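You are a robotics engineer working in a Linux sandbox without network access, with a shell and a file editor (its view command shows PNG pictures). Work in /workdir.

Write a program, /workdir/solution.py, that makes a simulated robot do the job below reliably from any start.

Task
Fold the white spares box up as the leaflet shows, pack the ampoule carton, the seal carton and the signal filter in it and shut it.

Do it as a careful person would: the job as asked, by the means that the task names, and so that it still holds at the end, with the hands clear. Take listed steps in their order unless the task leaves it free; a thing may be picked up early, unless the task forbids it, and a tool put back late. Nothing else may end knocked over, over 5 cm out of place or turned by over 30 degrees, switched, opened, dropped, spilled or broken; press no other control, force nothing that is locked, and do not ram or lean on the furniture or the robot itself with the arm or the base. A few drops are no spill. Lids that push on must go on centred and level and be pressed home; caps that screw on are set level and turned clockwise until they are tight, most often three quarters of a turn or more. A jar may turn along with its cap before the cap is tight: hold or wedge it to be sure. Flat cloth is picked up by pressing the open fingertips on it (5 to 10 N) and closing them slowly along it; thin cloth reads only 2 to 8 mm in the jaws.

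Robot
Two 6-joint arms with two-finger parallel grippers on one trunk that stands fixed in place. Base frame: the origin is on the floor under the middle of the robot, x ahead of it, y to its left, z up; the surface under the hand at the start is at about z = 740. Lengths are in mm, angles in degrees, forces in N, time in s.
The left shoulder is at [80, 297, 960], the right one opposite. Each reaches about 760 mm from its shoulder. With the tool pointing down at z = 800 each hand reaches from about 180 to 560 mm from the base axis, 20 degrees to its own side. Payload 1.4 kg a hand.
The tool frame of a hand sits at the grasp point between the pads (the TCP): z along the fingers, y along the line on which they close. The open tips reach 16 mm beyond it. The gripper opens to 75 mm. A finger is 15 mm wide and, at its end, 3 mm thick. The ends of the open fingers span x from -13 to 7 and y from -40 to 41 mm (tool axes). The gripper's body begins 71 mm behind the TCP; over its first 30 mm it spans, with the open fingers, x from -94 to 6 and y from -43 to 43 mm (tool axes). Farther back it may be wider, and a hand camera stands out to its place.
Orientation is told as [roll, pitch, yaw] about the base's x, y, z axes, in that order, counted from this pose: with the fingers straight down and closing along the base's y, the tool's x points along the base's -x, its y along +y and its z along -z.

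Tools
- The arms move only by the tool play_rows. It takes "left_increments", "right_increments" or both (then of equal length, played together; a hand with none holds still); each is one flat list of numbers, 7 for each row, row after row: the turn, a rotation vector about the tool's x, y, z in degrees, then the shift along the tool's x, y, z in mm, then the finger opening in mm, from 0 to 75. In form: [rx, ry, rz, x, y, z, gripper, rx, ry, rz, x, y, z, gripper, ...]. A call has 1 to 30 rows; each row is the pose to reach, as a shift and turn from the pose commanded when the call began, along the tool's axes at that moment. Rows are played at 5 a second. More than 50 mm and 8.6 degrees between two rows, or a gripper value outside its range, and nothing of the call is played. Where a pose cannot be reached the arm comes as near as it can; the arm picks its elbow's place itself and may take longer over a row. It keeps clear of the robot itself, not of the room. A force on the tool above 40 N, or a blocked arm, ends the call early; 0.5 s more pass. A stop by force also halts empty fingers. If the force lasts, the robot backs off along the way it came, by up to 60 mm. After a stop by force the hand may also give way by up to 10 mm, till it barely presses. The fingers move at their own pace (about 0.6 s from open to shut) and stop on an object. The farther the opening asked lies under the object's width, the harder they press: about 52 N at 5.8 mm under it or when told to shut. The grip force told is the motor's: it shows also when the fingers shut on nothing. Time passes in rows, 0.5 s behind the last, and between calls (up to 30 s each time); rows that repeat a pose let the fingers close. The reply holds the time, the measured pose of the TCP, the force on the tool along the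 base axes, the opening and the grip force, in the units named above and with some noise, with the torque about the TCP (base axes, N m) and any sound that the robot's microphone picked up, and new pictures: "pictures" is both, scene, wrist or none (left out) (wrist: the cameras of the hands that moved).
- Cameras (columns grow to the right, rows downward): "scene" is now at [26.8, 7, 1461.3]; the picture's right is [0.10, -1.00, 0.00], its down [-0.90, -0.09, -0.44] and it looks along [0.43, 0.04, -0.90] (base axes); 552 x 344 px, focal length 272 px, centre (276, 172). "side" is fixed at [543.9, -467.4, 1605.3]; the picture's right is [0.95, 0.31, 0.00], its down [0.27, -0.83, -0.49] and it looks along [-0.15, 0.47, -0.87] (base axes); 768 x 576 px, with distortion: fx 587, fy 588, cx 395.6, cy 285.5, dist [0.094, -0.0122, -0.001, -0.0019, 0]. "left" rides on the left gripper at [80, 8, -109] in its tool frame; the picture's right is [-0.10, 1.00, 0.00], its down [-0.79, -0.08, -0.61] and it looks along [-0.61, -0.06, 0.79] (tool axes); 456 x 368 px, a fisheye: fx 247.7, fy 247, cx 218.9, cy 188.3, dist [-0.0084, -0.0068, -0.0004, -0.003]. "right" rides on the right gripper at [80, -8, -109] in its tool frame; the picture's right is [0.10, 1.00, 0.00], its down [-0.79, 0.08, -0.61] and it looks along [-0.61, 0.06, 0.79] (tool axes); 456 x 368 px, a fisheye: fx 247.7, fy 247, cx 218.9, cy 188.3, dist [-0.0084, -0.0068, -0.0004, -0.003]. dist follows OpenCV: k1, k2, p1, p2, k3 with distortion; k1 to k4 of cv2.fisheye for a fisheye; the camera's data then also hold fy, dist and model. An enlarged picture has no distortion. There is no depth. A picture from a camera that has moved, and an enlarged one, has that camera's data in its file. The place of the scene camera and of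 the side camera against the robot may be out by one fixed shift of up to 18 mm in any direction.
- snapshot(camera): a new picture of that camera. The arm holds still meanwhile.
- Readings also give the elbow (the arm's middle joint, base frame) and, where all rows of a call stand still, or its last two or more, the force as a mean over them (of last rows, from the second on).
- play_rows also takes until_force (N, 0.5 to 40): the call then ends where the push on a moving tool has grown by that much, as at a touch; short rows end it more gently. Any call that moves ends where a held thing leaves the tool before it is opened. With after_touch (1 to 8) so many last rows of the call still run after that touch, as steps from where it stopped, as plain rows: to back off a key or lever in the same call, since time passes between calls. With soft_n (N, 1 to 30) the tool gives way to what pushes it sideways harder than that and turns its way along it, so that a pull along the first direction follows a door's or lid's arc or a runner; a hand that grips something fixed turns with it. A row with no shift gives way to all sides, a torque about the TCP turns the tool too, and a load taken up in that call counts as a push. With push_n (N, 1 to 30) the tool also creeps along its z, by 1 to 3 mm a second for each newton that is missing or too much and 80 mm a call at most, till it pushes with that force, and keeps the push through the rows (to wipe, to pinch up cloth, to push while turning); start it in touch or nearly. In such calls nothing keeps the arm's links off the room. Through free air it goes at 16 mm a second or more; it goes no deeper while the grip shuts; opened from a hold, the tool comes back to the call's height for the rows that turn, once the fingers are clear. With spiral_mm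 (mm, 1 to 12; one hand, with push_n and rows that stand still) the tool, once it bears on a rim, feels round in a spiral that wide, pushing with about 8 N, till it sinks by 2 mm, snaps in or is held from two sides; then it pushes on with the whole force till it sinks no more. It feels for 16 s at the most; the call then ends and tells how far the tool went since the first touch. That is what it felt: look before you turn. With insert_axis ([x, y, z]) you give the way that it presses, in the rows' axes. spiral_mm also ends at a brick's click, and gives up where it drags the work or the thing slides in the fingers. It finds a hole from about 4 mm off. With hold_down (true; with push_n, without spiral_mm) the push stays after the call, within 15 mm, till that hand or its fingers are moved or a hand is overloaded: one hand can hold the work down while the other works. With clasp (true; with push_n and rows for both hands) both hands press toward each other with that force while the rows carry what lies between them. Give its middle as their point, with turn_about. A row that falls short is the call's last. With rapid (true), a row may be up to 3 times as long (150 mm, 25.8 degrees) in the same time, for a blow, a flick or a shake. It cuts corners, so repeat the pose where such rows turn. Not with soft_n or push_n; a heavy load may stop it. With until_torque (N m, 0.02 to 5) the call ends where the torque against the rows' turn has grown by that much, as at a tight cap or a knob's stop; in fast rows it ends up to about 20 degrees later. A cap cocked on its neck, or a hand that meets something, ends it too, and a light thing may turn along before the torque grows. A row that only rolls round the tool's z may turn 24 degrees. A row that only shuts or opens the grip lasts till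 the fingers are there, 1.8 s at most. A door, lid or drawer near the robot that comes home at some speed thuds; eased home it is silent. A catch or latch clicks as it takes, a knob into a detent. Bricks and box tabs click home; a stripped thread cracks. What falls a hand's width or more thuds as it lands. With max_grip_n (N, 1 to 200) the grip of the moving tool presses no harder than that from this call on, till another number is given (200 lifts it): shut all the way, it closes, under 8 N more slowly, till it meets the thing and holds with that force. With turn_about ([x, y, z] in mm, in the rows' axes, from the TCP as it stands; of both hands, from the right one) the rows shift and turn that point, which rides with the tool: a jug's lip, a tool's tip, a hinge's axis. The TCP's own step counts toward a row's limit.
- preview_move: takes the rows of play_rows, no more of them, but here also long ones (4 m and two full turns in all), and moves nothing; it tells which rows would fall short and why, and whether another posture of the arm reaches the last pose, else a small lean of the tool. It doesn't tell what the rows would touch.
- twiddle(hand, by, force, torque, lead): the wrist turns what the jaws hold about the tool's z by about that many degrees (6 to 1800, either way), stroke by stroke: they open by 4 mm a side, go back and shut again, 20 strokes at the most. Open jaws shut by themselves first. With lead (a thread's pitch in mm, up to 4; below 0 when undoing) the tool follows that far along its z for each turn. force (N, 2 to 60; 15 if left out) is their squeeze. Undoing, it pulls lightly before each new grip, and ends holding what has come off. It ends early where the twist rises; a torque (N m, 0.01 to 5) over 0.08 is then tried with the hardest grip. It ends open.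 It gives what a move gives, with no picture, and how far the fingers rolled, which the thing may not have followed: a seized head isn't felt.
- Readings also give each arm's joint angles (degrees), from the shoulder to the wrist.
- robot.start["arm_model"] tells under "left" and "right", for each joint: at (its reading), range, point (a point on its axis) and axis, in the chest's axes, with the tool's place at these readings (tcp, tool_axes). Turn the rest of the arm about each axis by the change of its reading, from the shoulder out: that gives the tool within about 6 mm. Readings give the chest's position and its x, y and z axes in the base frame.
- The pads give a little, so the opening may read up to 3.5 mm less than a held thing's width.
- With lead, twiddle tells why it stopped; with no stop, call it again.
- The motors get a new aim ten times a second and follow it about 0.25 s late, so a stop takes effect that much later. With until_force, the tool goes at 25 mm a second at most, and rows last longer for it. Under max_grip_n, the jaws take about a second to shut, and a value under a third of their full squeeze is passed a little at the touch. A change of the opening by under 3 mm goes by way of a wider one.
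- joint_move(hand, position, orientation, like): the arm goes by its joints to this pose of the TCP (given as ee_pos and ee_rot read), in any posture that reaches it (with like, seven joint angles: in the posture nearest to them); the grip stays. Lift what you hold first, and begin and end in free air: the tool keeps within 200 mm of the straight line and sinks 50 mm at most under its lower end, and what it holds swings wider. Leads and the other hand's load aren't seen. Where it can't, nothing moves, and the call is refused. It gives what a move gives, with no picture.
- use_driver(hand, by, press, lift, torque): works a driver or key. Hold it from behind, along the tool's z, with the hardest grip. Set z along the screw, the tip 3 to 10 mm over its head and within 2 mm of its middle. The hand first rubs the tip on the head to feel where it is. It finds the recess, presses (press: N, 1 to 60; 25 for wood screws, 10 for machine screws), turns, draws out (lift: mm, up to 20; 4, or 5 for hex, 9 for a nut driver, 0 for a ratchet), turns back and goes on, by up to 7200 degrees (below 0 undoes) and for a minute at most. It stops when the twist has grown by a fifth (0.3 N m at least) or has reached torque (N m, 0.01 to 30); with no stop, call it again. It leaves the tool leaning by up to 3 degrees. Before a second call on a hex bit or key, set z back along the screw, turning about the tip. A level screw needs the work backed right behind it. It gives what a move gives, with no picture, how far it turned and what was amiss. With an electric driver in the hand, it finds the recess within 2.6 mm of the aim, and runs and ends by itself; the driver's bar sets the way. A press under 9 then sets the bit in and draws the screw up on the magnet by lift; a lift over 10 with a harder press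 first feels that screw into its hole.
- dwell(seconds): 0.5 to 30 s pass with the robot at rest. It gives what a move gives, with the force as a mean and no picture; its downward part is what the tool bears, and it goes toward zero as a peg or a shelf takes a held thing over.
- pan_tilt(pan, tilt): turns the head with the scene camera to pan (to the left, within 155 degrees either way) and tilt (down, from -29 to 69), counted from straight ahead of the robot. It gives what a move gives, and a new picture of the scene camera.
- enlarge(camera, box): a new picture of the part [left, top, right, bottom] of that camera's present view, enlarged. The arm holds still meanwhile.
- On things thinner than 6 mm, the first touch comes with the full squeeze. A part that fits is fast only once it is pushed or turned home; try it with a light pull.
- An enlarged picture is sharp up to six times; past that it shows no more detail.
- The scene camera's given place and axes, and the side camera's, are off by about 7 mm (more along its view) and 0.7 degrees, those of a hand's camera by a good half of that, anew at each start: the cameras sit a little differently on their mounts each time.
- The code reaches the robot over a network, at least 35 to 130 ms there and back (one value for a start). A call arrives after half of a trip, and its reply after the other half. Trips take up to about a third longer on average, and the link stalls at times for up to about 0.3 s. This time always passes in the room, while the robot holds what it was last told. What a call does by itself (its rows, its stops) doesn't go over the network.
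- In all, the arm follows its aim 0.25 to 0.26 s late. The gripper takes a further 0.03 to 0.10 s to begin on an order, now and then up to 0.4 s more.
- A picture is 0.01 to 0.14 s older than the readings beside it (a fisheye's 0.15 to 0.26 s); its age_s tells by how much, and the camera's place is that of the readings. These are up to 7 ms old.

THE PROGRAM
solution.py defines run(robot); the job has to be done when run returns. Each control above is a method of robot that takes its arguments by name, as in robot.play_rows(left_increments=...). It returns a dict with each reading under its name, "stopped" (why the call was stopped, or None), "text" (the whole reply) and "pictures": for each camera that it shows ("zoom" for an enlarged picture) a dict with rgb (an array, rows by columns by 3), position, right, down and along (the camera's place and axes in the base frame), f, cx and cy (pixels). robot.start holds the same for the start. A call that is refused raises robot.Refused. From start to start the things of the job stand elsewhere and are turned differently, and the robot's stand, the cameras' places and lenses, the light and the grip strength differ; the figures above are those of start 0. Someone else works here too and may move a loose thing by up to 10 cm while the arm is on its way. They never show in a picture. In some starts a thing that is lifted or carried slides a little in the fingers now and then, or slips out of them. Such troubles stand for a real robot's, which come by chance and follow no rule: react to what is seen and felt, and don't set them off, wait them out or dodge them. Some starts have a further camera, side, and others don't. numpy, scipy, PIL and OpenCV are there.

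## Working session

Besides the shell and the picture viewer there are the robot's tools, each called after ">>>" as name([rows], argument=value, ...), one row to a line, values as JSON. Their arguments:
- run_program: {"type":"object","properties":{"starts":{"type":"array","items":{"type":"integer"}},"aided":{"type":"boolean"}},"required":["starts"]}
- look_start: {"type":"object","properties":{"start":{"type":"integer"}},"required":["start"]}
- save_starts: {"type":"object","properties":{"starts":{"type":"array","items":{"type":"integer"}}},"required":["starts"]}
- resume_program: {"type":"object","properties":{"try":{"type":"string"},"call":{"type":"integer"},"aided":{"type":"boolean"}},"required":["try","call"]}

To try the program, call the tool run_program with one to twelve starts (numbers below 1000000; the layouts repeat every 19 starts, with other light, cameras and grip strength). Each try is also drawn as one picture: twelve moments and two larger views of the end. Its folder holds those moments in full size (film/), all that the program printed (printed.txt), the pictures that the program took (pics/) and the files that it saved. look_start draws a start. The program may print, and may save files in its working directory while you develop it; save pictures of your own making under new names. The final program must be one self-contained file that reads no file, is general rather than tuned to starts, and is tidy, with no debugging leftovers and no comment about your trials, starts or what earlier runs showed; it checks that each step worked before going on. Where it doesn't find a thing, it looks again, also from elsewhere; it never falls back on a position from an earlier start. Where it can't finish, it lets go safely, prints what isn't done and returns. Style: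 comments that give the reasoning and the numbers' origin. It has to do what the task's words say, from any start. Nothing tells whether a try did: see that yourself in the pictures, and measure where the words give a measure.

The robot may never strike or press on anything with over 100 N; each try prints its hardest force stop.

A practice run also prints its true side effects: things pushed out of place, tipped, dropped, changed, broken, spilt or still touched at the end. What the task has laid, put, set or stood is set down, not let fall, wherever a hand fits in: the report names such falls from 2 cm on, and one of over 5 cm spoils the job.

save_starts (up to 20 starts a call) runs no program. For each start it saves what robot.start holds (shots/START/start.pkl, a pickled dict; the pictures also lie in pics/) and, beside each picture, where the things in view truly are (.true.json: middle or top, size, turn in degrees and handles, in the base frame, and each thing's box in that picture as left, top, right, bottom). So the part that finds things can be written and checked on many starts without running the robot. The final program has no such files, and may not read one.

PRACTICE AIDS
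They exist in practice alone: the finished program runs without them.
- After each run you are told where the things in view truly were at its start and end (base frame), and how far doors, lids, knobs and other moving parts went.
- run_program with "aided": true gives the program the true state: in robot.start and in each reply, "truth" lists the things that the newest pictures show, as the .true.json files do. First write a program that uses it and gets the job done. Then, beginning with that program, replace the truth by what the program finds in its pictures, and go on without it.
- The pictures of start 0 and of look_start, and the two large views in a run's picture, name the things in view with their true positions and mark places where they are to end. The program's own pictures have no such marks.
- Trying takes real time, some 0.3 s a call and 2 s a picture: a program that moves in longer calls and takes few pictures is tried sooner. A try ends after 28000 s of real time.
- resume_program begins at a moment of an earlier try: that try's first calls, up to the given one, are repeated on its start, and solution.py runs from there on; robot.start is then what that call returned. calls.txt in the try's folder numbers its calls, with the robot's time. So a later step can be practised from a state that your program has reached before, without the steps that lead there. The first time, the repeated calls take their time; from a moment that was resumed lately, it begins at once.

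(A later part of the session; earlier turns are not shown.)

```bash
cd /workdir && ls && cat src/steps.py
```

```text
e1.py
ed.py
exp.py
exp_ear.py
exp_pinch.py
fin
geo.py
l2
l3
l4
lc
ld.py
lg
lg2
lib.py
lt
lv
mk
mont.py
old
pics
rect.py
rg.py
ri.py
runs
rv.py
sheet.py
shots
sm
solution.py
src
st.py
start0
summ.py
sv.py
sv2.py
t.py
t10.py
t11.py
t2.py
t3.py
t5.py
t6.py
t7.py
t8.py
t8b.py
t9.py
t_a.py
t_b.py
t_cal.py
t_e1.py
t_e2.py
t_e3.py
t_e4.py
t_pv.py
t_pv2.py
t_pv3.py
t_pv4.py
t_pv5.py
t_ramp.py
t_sv.py
t_tidy.py
t_w.py
t_w2.py
t_w3.py
t_w4.py
t_w5.py
t_w6.py
t_w7.py
t_w8.py
t_wig.py


# ---------------------------------------------------------------- the leaflet's steps
def across(box, v, h, tilt, gap, finger=0, push=(0, 0), u=0):
    """A hand that closes along v, its camera toward the robot and its wrist tilted toward the lid's end of the box.

    At (v, h) is the fingertip on the lid's side (finger=1) or that on the front's (-1); push is along v and upward.
    """
    R = tool_axes(box.R @ [0, -sin(tilt), -cos(tilt)], -box.flip * box.R[:, 0])
    return touching(box(box.flip * u, v, h), R, gap, [0, box.flip * finger * gap / 2, 16], box.R @ [0, *push])


def ear_pose(box, arm, name, angle, height, gap):
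    """The hand on an ear; at 90 degrees its camera is toward the robot.

    It holds the ear 43 mm out and by its upper edge only, or the finger's broad side would jam between ear and side.
    """
    su, sv = np.sign(PANELS[name][1])
    p = box.copy(**{name: angle}).point(name, su * 141, sv * 121)
    p[2] = TABLE + height
    pose = Pose(p, rv(UP * su * sv * (angle - 90)) @ tool_axes(-UP, -box.flip * box.R[:, 0]), gap)
    # The wrist's roll may not reach to where the swing begins. There the jaws stay a little open and one finger pushes.
    short = arm.overroll(pose, 4) * (angle < 90)
    return pose.rolled(-short).but(gap=max(gap, 10 + abs(short) if abs(short) > 4 else 0))


def lid_grip(box, name, angle, lift=0, gap=0, lean=1):
    """The pads 17 mm deep on a wing or the flap of the raised lid, with that panel at this angle.

    The hand leans in the panel's plane. On a wing it comes over the outer corner, so that the finger's thick part stays
    off the lid till 157 degrees. On the flap it points away from the robot, or the wrist could not follow the swing.
    While the near wing is flat the hand would meet the robot's platform, unless it lifts the lid by some degrees.
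    """
    su, lift = np.sign(PANELS[name][1][0]), lift * np.interp(angle, [0, 45], [1, 0])
    u, v, slant, camera = (su * 128.5, 245.5, -28 * su, -su) if su else (-10 * box.flip, 305, 40 * box.flip, -box.flip)
    bent = box.copy(back=box.angle['back'] + 0.6 * lift, lid=box.angle['lid'] + 0.4 * lift, **{name: angle})
    R = bent.frames()[0][NAMES.index(name)]
    return touching(bent.point(name, u, v), tool_axes(R @ [sin(lean * slant), -cos(lean * slant), 0], camera * R[:, 0]), gap)


class Job(Creaser):
    @property
    def hands(self):
        """The arm at the front wall's end of the box, and that at the lid's."""
        return self.rig.arms[::-self.box.flip]

    def prepare(self):
        self.survey()
        for arm in self.rig.arms:
            self.calibrate(arm)
        self.clear_table()

    def raise_sides(self):
        """First the side that is easier to reach: it is then the handle to move the box by.

        They must rest upright: on a side that leans out the ears stick up, and the inner wall cannot pass them.
        81 degrees will do in the end, as folding the ears draws a side up by some more.
        """
        poses = partial(self.crease_poses, self.box)
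        for side in sorted(SIDES, key=lambda side: -self.roomiest(poses, self.crease_options(side))[1]):
            self.attempt(partial(self.crease, side, 88, 81), lambda: self.box.angle[side] > 81, {side: (0, 110)})

    # -- ears
    def fold_ear(self, arm, name, hold):
        """Take an ear between the pads and swing it to 158 degrees. Held there, it sets so that it rests at about 90."""
        rig, now = self.rig, self.box.angle[name]
        pose = partial(ear_pose, self.box.copy(**{PANELS[name][0]: 88}), arm, name)     # the pads draw the side upright
        rig.must(arm, *[ear_pose(self.box, arm, name, now, height, 55 if now < 45 else 40) for height in (95, 72, 50)])
        rig.must(arm, *[pose(angle, 50, 0) for angle in np.linspace(now, 158, 24)], spin=42)
        hand(self, name, arm)  # DEV
        held = arm.gap > 1.1        # card between the pads reads 2 mm
        rig.call('dwell', seconds=hold if held else 0.5)
        rig.must(arm, *[pose(angle, 50, 0) for angle in np.arange(150, 85, -8)], *[pose(86, height, 30) for height in (50, 50, 110)], spin=42)
        if not held:
            raise Trouble('the ear was missed')
        self.box.angle[name] = 90

    def fold_ears(self, end, least):
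        """One hand holds the box down by its other end. An ear counts as in only if the hand's camera has seen it so."""
        names = [end + ' ear-', end + ' ear+'][::self.box.flip]
        arm, holder = self.hands[::1 if end == 'front' else -1]
        loose = {name: (-51, 120 if self.box.angle[name] > 20 else 20) for name in names if self.box.angle[name] < least}

        def holding(box):
            if end == 'front':
                return across(box, 170, CARD, 15, 0, push=(0, -15))
            return across(box, *((-78, 51) if box.angle['front'] > 70 else (-155, CARD)), -25, 0, push=(0, -15))

        def action():
            self.arrange(lambda box: [(holder, holding(box))] + [(arm, ear_pose(box, arm, name, angle, height, 30))
                                                                 for name in loose for angle, height in ((0, 95), (90, 50), (158, 50))], at_home=True)
            self.park(arm)
            self.press(holder, holding(self.box))
            for name in list(loose):
                self.fly(arm, ear_pose(self.box, arm, name, self.box.angle[name], 95, 55))
                self.look(arm, {name: loose[name]})
                if self.box.angle[name] < least:
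                    loose[name] = -51, 120
                    self.fold_ear(arm, name, 5 if end == 'front' else 10)
                    self.look(arm, {name: loose[name]})
                if self.box.angle[name] >= least:
                    del loose[name]
            self.park(arm)
            self.release(holder)

        self.attempt(action, lambda: not loose, loose, tries=5)

    def turn_ears_in(self):
        self.fold_ears('front', 74)
        self.fold_ears('back', 84)      # with less, the back wall rides on the ears' lower edges and jams

    # -- the double front wall
    @staticmethod
    def side_grip(box, tip, gap):
        """The hand on the near side, with the box tipped up by this angle about the far side's foot."""
        turn, foot = rv(tip * box.flip * box.R[:, 1]), box(101.5 * box.flip, 0, 0)
        return Pose(foot + turn @ (box(-103 * box.flip, -20, 36) - foot), turn @ tool_axes(-UP, box.R[:, 1]), gap)

    def get_under(self, helper, arm, pose):
        """One hand tips the box up by a side, so that the other's fingertip gets under a panel that lies flat."""
        rig, grip = self.rig, partial(self.side_grip, self.box)
        self.fly(helper, grip(0, 40).raised(50))
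        rig.must(helper, grip(0, 40), grip(0, 0))
        rig.must(helper, grip(16, 0), grip(16, 0))
        hand(self, 'lifted', helper)  # DEV
        rig.must(arm, pose, pose)
        hand(self, 'under', arm)  # DEV
        rig.must(helper, grip(3, 0), grip(3, 40), grip(0, 40).raised(70))
        hand(self, 'off', arm)  # DEV

    @staticmethod
    def rolling(box):
        """The way of one fingertip: up behind the front wall, over the inner wall and down with it.

        The other finger follows on the outside of the front wall and keeps it up. The pushes are what a crease takes.
        """
        arc = [(-81.5 - 80 * cos(t), 80 * sin(t), -35, gap, (push * sin(t), push * cos(t)))
               for t, gap, push in ((14, 0, 0), (30, 0, 3), (45, 0, 3), (60, 0, 3), (75, 75, 3))]
        over = [(-81, 85, -35, 75, (4, 0)), (-62, 77, -32, 75, (4, -3)), (-47, 61, -28, 60, (2, -5)), (-43, 44, -24, 45, (0, -6)),
                (-48, 28, -8, 38, (0, -5)), (-53, 14, 10, 32, (0, -3))]
        if box.angle['inner'] > 25:     # it has been rolled before and is curled: the following finger has to set it up
            arc, over[:3] = [(-125, 60, -50, 60, (0, 0))], [(-100, 68, -50, 60, (0, 0)), (-46, 68, -50, 60, (6, 0)), (-44, 58, -38, 52, (4, -4))]
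        return [across(box, v, h, tilt, gap, 1 + 3 / max(gap, 3), push, -20) for v, h, tilt, gap, push in arc + over]

    def latch(self, arm):
        """The two tabs stand on the base, short of their slots. Rolling the pinched wall lifts them over and sinks them."""
        rig, box, heard = self.rig, self.box, self.rig.clicks

        def pinch(tilt, width, gap, press=2):
            pose = across(box, -83 + width / 2, 33, tilt, gap, u=-20)
            return touching(pose.p + pose.R @ TIP, pose.R, gap, [0, 0, -2], -press * UP)

        for _ in range(3):
            rig.must(arm, pinch(10, 20, 0), pinch(10, 20, 0), spin=15, max_grip_n=25)
            rig.must(arm, pinch(2, 14, 0), pinch(-4, 10, 0), pinch(-4, 10, 0), spin=15)
            hand(self, 'lift', arm)  # DEV
            if arm.gap < 6:     # less than two walls
                raise Trouble('the inner wall got away')
            rig.must(arm, pinch(0, 10, 0), pinch(0, 10, 0), spin=15, max_grip_n=200)
            for _ in range(2):
                if arm.gap > 9.6:       # wider than two walls with the ears between: take a new bite
                    rig.must(arm, *[pinch(tilt, 10, arm.gap + 4) for tilt in (0, 5)], *[pinch(tilt, 10, 0) for tilt in (5, 5, 5, -2, -2)], spin=15)
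            hand(self, 'full', arm)  # DEV
            for tilt in (5, 10, 14, 17, 19):
                rig.must(arm, pinch(tilt, 10, 0, 12), spin=15)
                if rig.clicks >= heard + 2:
                    break
            hand(self, 'sunk %d' % tilt, arm)  # DEV
            rig.must(arm, *[pinch(0, 10, 22)] * 3, spin=15)
            if rig.clicks >= heard + 2:
                break
        rig.must(arm, across(box, -76, 80, 0, 22, u=-20))

    def roll_front(self):
        rig, (arm, helper), heard = self.rig, self.hands, self.rig.clicks

        def holding(box):
            return across(box, 46, CARD, 40, 0, push=(0, -20), u=-25)

        def wedge(box, v, h):
            """Off a steeper finger the wall would slide, and take the box along."""
            return across(box, v, h, -50, 0, u=-20)

        def action():
            self.arrange(lambda box: [(helper, self.side_grip(box, tip, 40)) for tip in (0, 16)] + [(helper, holding(box)), (arm, wedge(box, -205, 10))]
                         + [(arm, pose) for pose in self.rolling(box)[-6::5]], at_home=True)
            self.park(helper)
            self.fly(arm, wedge(self.box, -205, 40))
            self.look(arm, loose)
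            if self.box.angle['inner'] <= 25:
                rig.must(arm, wedge(self.box, -205, 10))
                self.get_under(helper, arm, wedge(self.box, -160, 8))
            self.press(helper, holding(self.box))
            self.look(arm, loose or {'front': (0, 30)})
            if self.box.angle['front'] < 3.5:
                raise Trouble('the fingertip did not get under the front wall')
            *path, down, last = self.rolling(self.box)
            loose.update(front=(0, 100), top=(0, 30, 30), inner=(0, 60, 60))
            self.box = self.box.copy(front=50, top=30, inner=60)        # about as it springs back unless it latches
            for pose in path:
                rig.must(arm, pose, speed=60)
            rig.must(arm, down, down, speed=60)
            for more in (6, 12):        # the ears may have to be wedged aside
                hand(self, 'rolled', arm, down.at)  # DEV
                if arm.point(down.at)[2] < TABLE + 34:
                    break
                rig.must(arm, *[down.but(push=down.push - more * UP)] * 3)
            rig.must(arm, last, speed=60)
            hand(self, 'last', arm, last.at)  # DEV
            self.latch(arm)
            self.release(helper)
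            if rig.clicks == heard:
                raise Trouble('the tabs did not click home')
            self.watch(helper, self.box(0, -30, 0))
            self.box = self.box.copy(front=90, top=82, inner=98)
            self.look(arm, {'front': (0, 100)})

        loose = {}
        self.attempt(action, lambda: rig.clicks > heard and self.box.angle['front'] > 84, loose, tries=5)
        self.box = self.box.copy(top=82, inner=98)

    # -- the back wall
    @staticmethod
    def pushing_up(box):
        """A fingertip lifts the lid, runs down under it and pushes the back wall up, against its crease (0.3 N m) and friction.

        At first the flap's edge rides on the finger's slope. Driven in under it, the finger would wedge and buckle the lid.
        Below 60 degrees that edge would also catch on the gripper's body, which stands 43 mm out at 87 mm from the tip.
        """
        path = [across(box, 82 + reach * cos(angle), reach * sin(angle), 58, 0, push=np.array([-sin(angle), cos(angle)]) * 4 * angle / reach, u=u)
                for angle, reach, u in ((10, 221, -30), (23, 220, -20), (33, 211, -15), (43, 198, -10), (55, 195, 0), (68, 190, 0), (68, 130, 0), (62, 80, 0))]
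        for angle in (60, 75, 90):
            force, drag = 300 * sin(angle) / 33, 0.5 * (angle < 90)
            push = force * (-sin(angle) - drag * cos(angle)), force * (cos(angle) - drag * sin(angle))
            path.append(across(box, 84 + 33 * cos(angle) / sin(angle), 28 + angle / 18, 58, 0, push=push))
        return path

    def raise_back(self):
        rig, (holder, arm) = self.rig, self.hands

        def holding(box):
            return across(box, 10, CARD, -25, 0, push=(0, -20))

        def wedge(box, v, h):
            """As flat as lets the gripper's body pass over an item that lies there."""
            return across(box, v, h, 58, 0, u=-40)

        def action():
            self.arrange(lambda box: [(holder, self.side_grip(box, tip, 40)) for tip in (0, 16)] + [(holder, holding(box))]
                         + [(arm, pose) for pose in [wedge(box, 345, 15)] + self.pushing_up(box)[5::5]], at_home=True)
            self.park(holder)
            self.fly(arm, wedge(self.box, 345, 45))
            self.look(arm, loose)
            rig.must(arm, wedge(self.box, 345, 15))
            if self.box.point('flap', 0, 322)[2] < TABLE + 35:
                self.get_under(holder, arm, wedge(self.box, 297, 14))
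            else:
                rig.must(arm, wedge(self.box, 297, 14))
            self.press(holder, holding(self.box))
            hand(self, 'held', arm)  # DEV
            loose.update(back=(0, 60), lid=(-6, 12))
            self.look(arm, {'back': (0, 30), 'lid': (-4, 12)})
            box = self.box
            if box.point('flap', 0, 322)[2] < TABLE + 15:
                raise Trouble('the fingertip did not get under the lid')
            path = self.pushing_up(box)
            for pose in path:
                rig.must(arm, pose, speed=70)
                hand(self, 'way', arm)  # DEV
            rig.call('dwell', seconds=10)
            rig.must(arm, *[pose.but(push=pose.push / 3) for pose in path[-2:-4:-1]], across(box, 290, 40, 58, 0), speed=70)
            self.release(holder)
            self.box = box.copy(back=43, lid=0)
            self.look(holder, loose)

        loose = {}
        self.fold_ears('back', 82)
        self.attempt(action, lambda: self.box.angle['back'] > 33, loose)

    # -- the lid's wings and flap
    def fold_in(self, name, rest, turned):
        """Swing a wing or the flap over and hold it for 15 s: then it keeps two thirds of what exceeds 15 degrees.

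        The hand lags by 3 degrees and goes 2 more to be sure. `turned` is the box's turn that suits the wrist best.
        """
        rig, (holder, arm) = self.rig, self.hands
        loose, over = {'back': (25, 60), 'lid': (-6, 12), name: (-12, 120)}, 20 + 1.5 * rest

        def holding(box):
            return across(box, -22, CARD, -25, 0, push=(0, -20), u=40)      # as far from the other wrist as the walls let it

        def taking(box, lift, short):
            """The open hand, so far short of the panel as it rests, as steep as the lid is to be and up to 20 degrees askew."""
            there, steep = lid_grip(box, name, box.angle[name]), lid_grip(box, name, box.angle[name], lift, lean=name == 'flap')
            pose = touching(there.p + there.R @ TIP, steep.R, 55, [0, 0, 16 + short])
            return pose.rolled(-np.clip(arm.overroll(pose, 8), -20, 20))

        def poses(box, lift):
            yield from [(holder, holding(box)), (arm, taking(box, lift, 0)), (arm, taking(box, lift, 70))]
            for angle in np.linspace(over, box.angle[name], 6):
                yield arm, lid_grip(box, name, angle, lift), holding(box)

        def action():
            nonlocal over
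            lift, = self.arrange(poses, [(0,), (12,), (24,), (32,)], turned=turned)
            log('fold_in', name, 'lift', lift, 'room %.0f' % self.roomiest(partial(poses, self.box), [(lift,)])[1])  # DEV
            self.park(arm)
            self.press(holder, holding(self.box))
            self.fly(arm, taking(self.box, lift, 70))
            self.look(arm, loose if self.box.angle[name] > 20 else loose | {name: (-12, 20)})
            box, now = self.box, self.box.angle[name]
            grip = partial(lid_grip, box, name, lift=lift)
            rig.must(arm, *[taking(box, lift, short) for short in (45, 25, 20)], speed=80)
            rig.settle(arm)
            rig.must(arm, taking(box, lift, 0), *[grip(now, gap=gap) for gap in (18, 18, 0, 0)], speed=60)
            hand(self, 'grip ' + name, arm)  # DEV
            if arm.gap < 1.1:       # card between the pads reads 2 mm
                raise Trouble('the %s was missed' % name)
            angles = np.linspace(now, over, 28)
            if rig.go(arm, *map(grip, angles), laden=True):
                hand(self, 'over %d' % over, arm)  # DEV
                rig.call('dwell', seconds=15)
            # Also after a stop the hand goes back the way it came, as the other arm is near.
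            reached = min(angles, key=lambda angle: np.linalg.norm(to_rv(grip(angle).R.T @ arm.R)))
            sprung = np.clip((reached - 20) / 1.5, now, rest)
            rig.must(arm, *map(grip, np.linspace(reached, sprung, 12)))
            opened = grip(sprung, gap=45)
            rig.must(arm, opened, opened, opened.but(p=opened.p - 60 * opened.R[:, 2]))
            self.box = box.copy(**{name: sprung})
            self.look(arm, loose)
            over += np.clip(1.5 * (sprung - self.box.angle[name]), 0, 5)
            self.park(arm)
            self.release(holder)

        self.attempt(action, lambda: self.box.angle[name] > rest - 4, loose, tries=5)

    def fold_lid(self):
        """The wings first, as the flap would hang over them. The wrist can follow them with the lid turned toward its shoulder."""
        for name in ['wing+', 'wing-'][::self.box.flip]:
            self.fold_in(name, 92, 15)
        self.fold_in('flap', 58, 0)

    # -- packing
    def place_for(self, box, name):
        """The cartons lie side by side and the filter across their ends, clear of wings and flap and with room for the fingers."""
        u, v, turn = {'ampoule carton': (24, -28, 0), 'seal carton': (24, 33, 0), 'signal filter': (-58, 0, 90)}[name]
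        return Item(name, box(box.flip * u, 4 + box.flip * v, CARD + ITEM_HEIGHT / 2), box.yaw + turn)

    def places_inside(self, name):
        """An item's own place and the free ones near it, if need be at the cost of the places of those still to come."""
        own, taken = self.place_for(self.box, name), self.others(name)
        kept = [self.place_for(self.box, item.name).outline(8) for item in self.items.values() if item.name != name and not self.packed(item)]
        places = [Item(name, own.p + self.box.R @ [du, dv, 0], own.yaw + turn) for du, dv in grid((110, 10), (84, 6)) for turn in (0, 90)]
        places = [place for place in places if self.packed(place, 20) and (abs(self.box.local(place.outline(18))[:, :2] - [0, 2]) < [96, 75]).all()
                  and all(apart(place.outline(7), thing) > 0 for thing in taken)]
        if not places:
            raise Trouble('there is no room left for the %s' % name)
        places = [place for place in places if all(apart(place.outline(), thing) > 0 for thing in kept)] or places
        return sorted(places, key=lambda place: np.linalg.norm(place.p - own.p) + place.yaw - own.yaw)

    def pack(self):
        arms = {name: self.rig.arms[int(self.items[name].p[1] < self.box.o[1])] for name in ITEMS}
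        arranged = []

        def poses(box, *turns):
            return [(arms[name], self.grip_of(self.place_for(box, name), turned).raised(60)) for name, turned in zip(ITEMS, turns)]

        self.attempt(lambda: arranged.append(self.arrange(poses, list(product((1, -1), repeat=3)))), lambda: arranged)
        for _ in range(2):      # the second round finds them all in their places, unless one has been shifted
            for name in ITEMS:
                self.locate(name)
                self.bring(name, partial(self.places_inside, name), partial(self.packed, clear=13))
        self.items = {}     # from now on they go where the box goes

    # -- shutting
    def shut(self):
        """One hand takes the back wall and the lid's rear end between its fingers, the other tucks the flap in."""
        rig, (arm, clamp) = self.rig, self.hands

        def behind(box, v, tilt, push=0, press=0):
            """The lower fingertip on the back wall; the upper one bends the lid over as the hand stands up."""
            pose = across(box, v, 36, tilt, 75, 1, (-push, -press))
            return pose.but(at=(box(0, v - 75 * cos(tilt), 36) - pose.p) @ pose.R)       # where the two fingers' forces meet

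        def before(box, v, push=0):
            return across(box, v, 35, -65, 0, push=(push, 0))

        def tucking(box, v, h, span, push=(0, 0)):
            """The upper fingertip on the flap. The other is lower by the span, and 20 mm farther out."""
            return across(box, v, h, -np.degrees(np.arctan2(span, 20)), np.hypot(span, 20), 1, push)

        def tucked(box, h, span, push=18):
            """The same with the flap pushed in: the lower fingertip has met the front wall, which takes a third of the push."""
            pose = tucking(box, -63, h, span, (push, -1))
            return pose.but(at=pose.at * [1, 0.33, 1])

        def on_lid(box, h, push=0):
            return across(box, -60, h, -35, 0, push=(0, -push))

        def height(which, finger):
            return which.point([0, self.box.flip * finger * which.gap / 2, 16])[2] - TABLE

        def opening():
            return 180 - self.box.angle['back'] - self.box.angle['lid']

        def tuck():
            self.arrange(lambda box: [(clamp, behind(box, 280, 60)), (clamp, behind(box, 83, 20, 15, 7)), (arm, before(box, -140)),
                                      (arm, tucked(box, 87, 72)), (arm, tucked(box, 52, 30)), (arm, on_lid(box, 51, 10))], at_home=True)
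            self.park(clamp)
            self.fly(arm, before(self.box, -150 + min(0, self.box.local(self.box.edges())[:, 1].min() + 83)))
            self.look(arm, loose)
            box = self.box
            self.fly(clamp, behind(box, max(box.local(box.edges())[:, 1].max() + 70, 160), 60))
            rig.together({clamp: behind(box, min(260, box.local(clamp.goal.p)[1]), 60), arm: before(box, -84)}, 100)
            rig.must(clamp, behind(box, min(200, box.local(clamp.goal.p)[1]), 60), speed=80)
            for v, tilt, push, press in ((130, 60, 2, 0), (100, 60, 5, 1), (83, 58, 10, 2), (83, 44, 8, 4)):
                rig.together({clamp: behind(box, v, tilt, push, press), arm: before(box, -83, push)}, 50)
            rig.insist({clamp: behind(box, 83, 36, 2, 4), arm: before(box, -83, 2)})
            hand(self, 'clamped', clamp, clamp.goal.at)  # DEV
            rig.must(arm, before(box, -140))
            self.box = box.copy(back=90, lid=66)
            self.look(arm, {'lid': (46, 90)})
            box = self.box
            _, v, h = box.local(box.point('flap', 0, 283))
            span = min(h - 43, 72)
            rig.must(arm, tucking(box, -135, h + 10, span), tucking(box, v - 35, h + 5, span), speed=80)
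            rig.settle(arm)
            # The finger swings the flap in, 28 mm from its crease. A push of over 3 N downward would drag the lid down too early.
            arc = [tucking(box, v - 30 * cos(t), h - 28 * sin(t), span, (push * sin(t), -push * cos(t))) for t, push in ((30, 0), (50, 2.5), (70, 6))]
            for pose in *arc, tucked(box, h - 28, span):
                rig.together({clamp: behind(box, 83, 36, pose.push @ box.R[:, 1], 4), arm: pose}, 30)
                hand(self, 'swing', arm, [0, box.flip * arm.gap / 2, 16])  # DEV
            # Now both lower fingertips stick on their walls. The upper ones go down in step, till the flap's end is 10 mm inside.
            lead = 0
            for h in np.arange(52, height(arm, 1) - 3, 6)[::-1]:
                tilt = min(11 + np.degrees(np.arcsin((h + 26 - 49.5) / 153)), 36)       # the lid is open by the clamp's tilt less 11 degrees
                span = np.clip(h - height(arm, -1), 25, 72)
                rig.together({clamp: behind(box, 83, tilt - lead, 18, 8), arm: tucked(box, h, span)}, 30)
                lead = np.clip(lead + (height(clamp, -1) - 36 - 75 * sin(tilt)) / 1.2, 0, 8)        # a degree is 1.2 mm
                hand(self, 'tuck %d low %.0f clamp %.0f lead %.1f' % (h, height(arm, -1), height(clamp, -1), lead), arm, [0, box.flip * arm.gap / 2, 16])  # DEV
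            rig.together({clamp: behind(box, 83, 19 - lead, 3, 8), arm: tucked(box, 52, span, 3)}, 30)
            arm.trim = np.zeros(3)
            rig.must(arm, tucking(box, -100, 75, span), tucking(box, -140, 58, 38))
            # If the flap has come down over the wall's outer edge, pressing the lid would straighten it for good.
            self.box = box.copy(lid=86, flap=90)
            self.look(arm, {'lid': (64, 96), 'flap': (12, 116)})
            _, v, h = self.box.local(np.array([self.box.point('flap', 0, along) for along in (322.3, 283)])).T
            if v[0] < -92 and np.interp(-83, v, h) > 45:
                raise Trouble('the flap did not go in')
            rig.must(arm, tucking(box, -125, 120, 38), on_lid(box, 110))
            hand(self, 'off', arm)  # DEV

        def action():
            clamped = opening() > 20 or heights[-1] > 57        # else the flap is in, and the lid has only sprung up a little
            if clamped:
                tuck()
            else:
                self.fly(arm, on_lid(self.box, 110))
            box = self.box
            rig.must(arm, on_lid(box, 75), on_lid(box, 66, 2), speed=60)
            rig.insist({arm: on_lid(box, 51.5, 3)})
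            hand(self, 'pressed', arm)  # DEV
            heights.append(height(arm, 0))
            if heights[-1] > 57:
                raise Trouble('the lid did not go down')
            rig.call('dwell', seconds=15)       # the creases set
            if clamped:
                clamp.trim = np.zeros(3)
                drawn = clamp.goal.but(p=clamp.goal.p - 25 * clamp.goal.R[:, 2])
                rig.must(clamp, drawn.raised(0), drawn.raised(80))
            arm.trim = np.zeros(3)
            rig.must(arm, on_lid(box, 56), on_lid(box, 90), speed=30)
            rig.must(arm, before(box, -170).raised(60))
            self.watch(clamp, box(0, 0, 0))
            rig.call('dwell', seconds=5)
            self.box = box.copy(back=88, lid=93, flap=86)
            self.look(arm, loose)
            # The rim of the open box has much the same edges as the shut lid, but then the things in it show.
            view = self.scene_view(self.box(0, 0, 20), 300)
            if any(find_item(view, name, self.around) for name in ITEMS):
                self.box = self.box.copy(back=55, lid=55, flap=60)
                self.look(arm, loose | {'lid': (8, 75)})

        # It is shut if the fingertip has felt the lid at the walls' height, and the lid is seen to have stayed down.
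        loose, heights = {'back': (28, 91), 'lid': (-4, 96), 'flap': (2, 92)}, [np.inf]
        self.attempt(action, lambda: heights[-1] < 57 and opening() < 6, loose, tries=5)


def run(robot):
    job = Job(robot)
    steps = [('finding things', job.prepare), ('the sides', job.raise_sides), ('the ears', job.turn_ears_in), ('the front wall', job.roll_front),
             ('the back wall', job.raise_back), ('the wings and the flap', job.fold_lid), ('packing', job.pack), ('shutting', job.shut)]
    for k, (_, step) in enumerate(steps):
        try:
            step()
        except Exception as trouble:        # also a fit that has nothing to go by: the hands must let go in any case
            print('Not done: %s (%s).' % (', '.join(what for what, _ in steps[k:]), trouble))
            break
    else:
        print('The box is folded, packed and shut.')
    job.stand_clear()
```

```bash
cd /workdir && cat src/box.py
```

```text
# ---------------------------------------------------------------- the box
# The blank in its own frame: u across, v from the front wall to the lid, w up from the card's middle plane.
# The outline was measured on rectified pictures of the flat blank.
TABLE, CARD = 740.0, 3.0


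def both_halves(half):
    return half + [(-u, v) for u, v in half[::-1]]


def mirrored(points, su):
    return [(su * u, v) for u, v in points]


# name: (parent, a point of the crease, the way from the crease into the panel, outline)
PANELS = {
    'base': (None, (0, 0), (0, 1), both_halves([(101.5, -81.5), (101.5, -78), (101.5, 78), (101.5, 81.5)])),
    'front': ('base', (0, -81.5), (0, -1), both_halves([(101.5, -81.5), (103, -87), (103, -129.5), (99.5, -129.5)])),
    'top': ('front', (0, -129.5), (0, -1), both_halves([(99.5, -129.5), (99.5, -136.5)])),
    'inner': ('top', (0, -136.5), (0, -1), both_halves([(99.5, -136.5), (96, -180.2), (72.5, -180.2), (71, -183.2),
                                                         (39, -183.2), (37.5, -180.2)])),
    'back': ('base', (0, 81.5), (0, 1), both_halves([(101.5, 81.5), (101.5, 129.5), (97.2, 129.5)])),
    'lid': ('back', (0, 129.5), (0, 1), both_halves([(97.2, 129.5), (97.2, 135.3), (97.2, 275.6), (97.2, 282.7), (92, 282.7)])),
    'flap': ('lid', (0, 282.7), (0, 1), both_halves([(92, 282.7), (80, 322.3)])),
}
for su, tag in ((-1, '-'), (1, '+')):
    PANELS['side' + tag] = ('base', (su * 101.5, 0), (su, 0), mirrored(
        [(101.5, -78), (104.5, -78), (148, -78), (149.5, -78), (149.5, 78), (148, 78), (104.5, 78), (101.5, 78)], su))
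    PANELS['front ear' + tag] = ('side' + tag, (su * 126, -78), (0, -1), mirrored(
        [(104.5, -78), (104.5, -136.4), (137.5, -136.4), (148, -116), (148, -78)], su))
    PANELS['back ear' + tag] = ('side' + tag, (su * 126, 78), (0, 1), mirrored(
        [(104.5, 78), (104.5, 132.7), (137.5, 132.7), (148, 113), (148, 78)], su))
    PANELS['wing' + tag] = ('lid', (su * 97.2, 205), (su, 0), mirrored(
        [(97.2, 135.3), (104.5, 136.7), (113, 142.2), (121, 150.7), (129, 162.9), (137.2, 179), (137.2, 260), (97.2, 275.6)], su))
SLOTS = [mirrored([(36.2, -76.7), (73.8, -76.7), (73.8, -71.9), (36.2, -71.9)], su) for su in (-1, 1)]
NAMES = list(PANELS)


def inside(outline, uv):
    """Which of the points lie within the outline (crossing number)."""
    a = np.array(outline, float)
    b = np.roll(a, -1, 0)
    u, v = uv[:, :1], uv[:, 1:2]
    with np.errstate(divide='ignore', invalid='ignore'):
        crossing = ((a[:, 1] > v) != (b[:, 1] > v)) & (u < a[:, 0] + (v - a[:, 1]) * (b[:, 0] - a[:, 0]) / (b[:, 1] - a[:, 1]))
    return crossing.sum(1) % 2 == 1


def edge_samples(step=4.0):
    """Points along all edges: panel, place, outward normal, and the panel beyond it (-1 at a cut edge)."""
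    rows = []
    for i, (parent, _, _, outline) in enumerate(PANELS.values()):
        for loop, sign in [(outline, 1)] + [(slot, -1) for slot in SLOTS if parent is None]:
            a = np.array(loop, float)
            b = np.roll(a, -1, 0)
            sign *= np.sign(np.sum(a[:, 0] * b[:, 1] - a[:, 1] * b[:, 0]))
            for p, q in zip(a, b):
                n = int(np.linalg.norm(q - p) / step)
                if n == 0:
                    continue
                out = sign * unit([q[1] - p[1], p[0] - q[0]])
                beyond = [j for j, other in enumerate(PANELS.values())
                          if j != i and inside(other[3], ((p + q) / 2 + 0.2 * out)[None])[0]]
                if not beyond or NAMES[beyond[0]] == parent:        # a crease is listed once, with its child panel
                    rows += [(i, *(p + (q - p) * (k + 0.5) / n), 0, *out, 0, beyond[0] if beyond else -1) for k in range(n)]
    rows = np.array(rows)
    return rows[:, 0].astype(int), rows[:, 1:4], rows[:, 4:7], rows[:, 7].astype(int)


EDGE_PANEL, EDGE_POINT, EDGE_OUT, EDGE_BEYOND = edge_samples()
# CARRIES[i, j]: panel i moves when crease j is folded.
CARRIES = np.eye(len(NAMES), dtype=bool)
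for i, name in enumerate(NAMES[1:], 1):
    CARRIES[i] |= CARRIES[NAMES.index(PANELS[name][0])]


def moving_with(names):
    """Which panels move when one of these creases is folded."""
    return CARRIES[:, [NAMES.index(name) for name in names]].any(1)


class Box:
    """Where the box is and how far each crease is folded. Called with (u, v, height), it gives that point."""

    def __init__(self, x, y, yaw, angles=None):
        self.o = np.array([x, y, TABLE], float)
        self.R = rv([0, 0, yaw])
        self.angle = dict(angles or dict.fromkeys(NAMES, 0.0))

    def __call__(self, u, v, h):
        return self.o + self.R @ np.array([u, v, h], float)

    @property
    def yaw(self):
        return np.degrees(np.arctan2(self.R[1, 0], self.R[0, 0]))

    @property
    def flip(self):
        """1 where u points away from the robot and the lid is on its left, -1 the other way round."""
        return 1 if self.R[0, 0] > 0 else -1

    def moved(self, dx, dy, turn):
        return Box(self.o[0] + dx, self.o[1] + dy, self.yaw + turn, self.angle)

    def local(self, p):
        return (p - self.o) @ self.R

    def copy(self, **angles):
        other = Box(0, 0, 0, {**self.angle, **angles})
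        other.o, other.R = self.o.copy(), self.R.copy()
        return other

    def frames(self):
        """For each panel the turn and shift that take the flat blank to the room, and its crease's point and axis."""
        out = []
        for name, (parent, at, way, _) in PANELS.items():
            at, axis = np.array([*at, 0.0]), np.array([way[1], -way[0], 0.0])
            R, t = (self.R, self(0, 0, CARD / 2)) if parent is None else out[NAMES.index(parent)][:2]
            fold = rv(axis * self.angle[name])
            out.append((R @ fold, t + R @ (at - fold @ at), t + R @ at, R @ axis))
        return [np.array(column) for column in zip(*out)]

    def footing(self):
        """The corners of the part that hands press on, and that needs the table under it."""
        return np.array([self(u, v, 0) for u in (-100, 100) for v in (-130, 200)])

    def distance(self, other):
        """How far the box would have to move to lie like another."""
        return np.linalg.norm(self.footing() - other.footing(), axis=1).max()

    def edges(self):
        """Points along all edges and creases."""
        R, t, _, _ = self.frames()
        return np.einsum('nij,nj->ni', R[EDGE_PANEL], EDGE_POINT) + t[EDGE_PANEL]

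    def point(self, name, u, v, w=0.0):
        R, t, _, _ = self.frames()
        return R[NAMES.index(name)] @ [u, v, w] + t[NAMES.index(name)]
```

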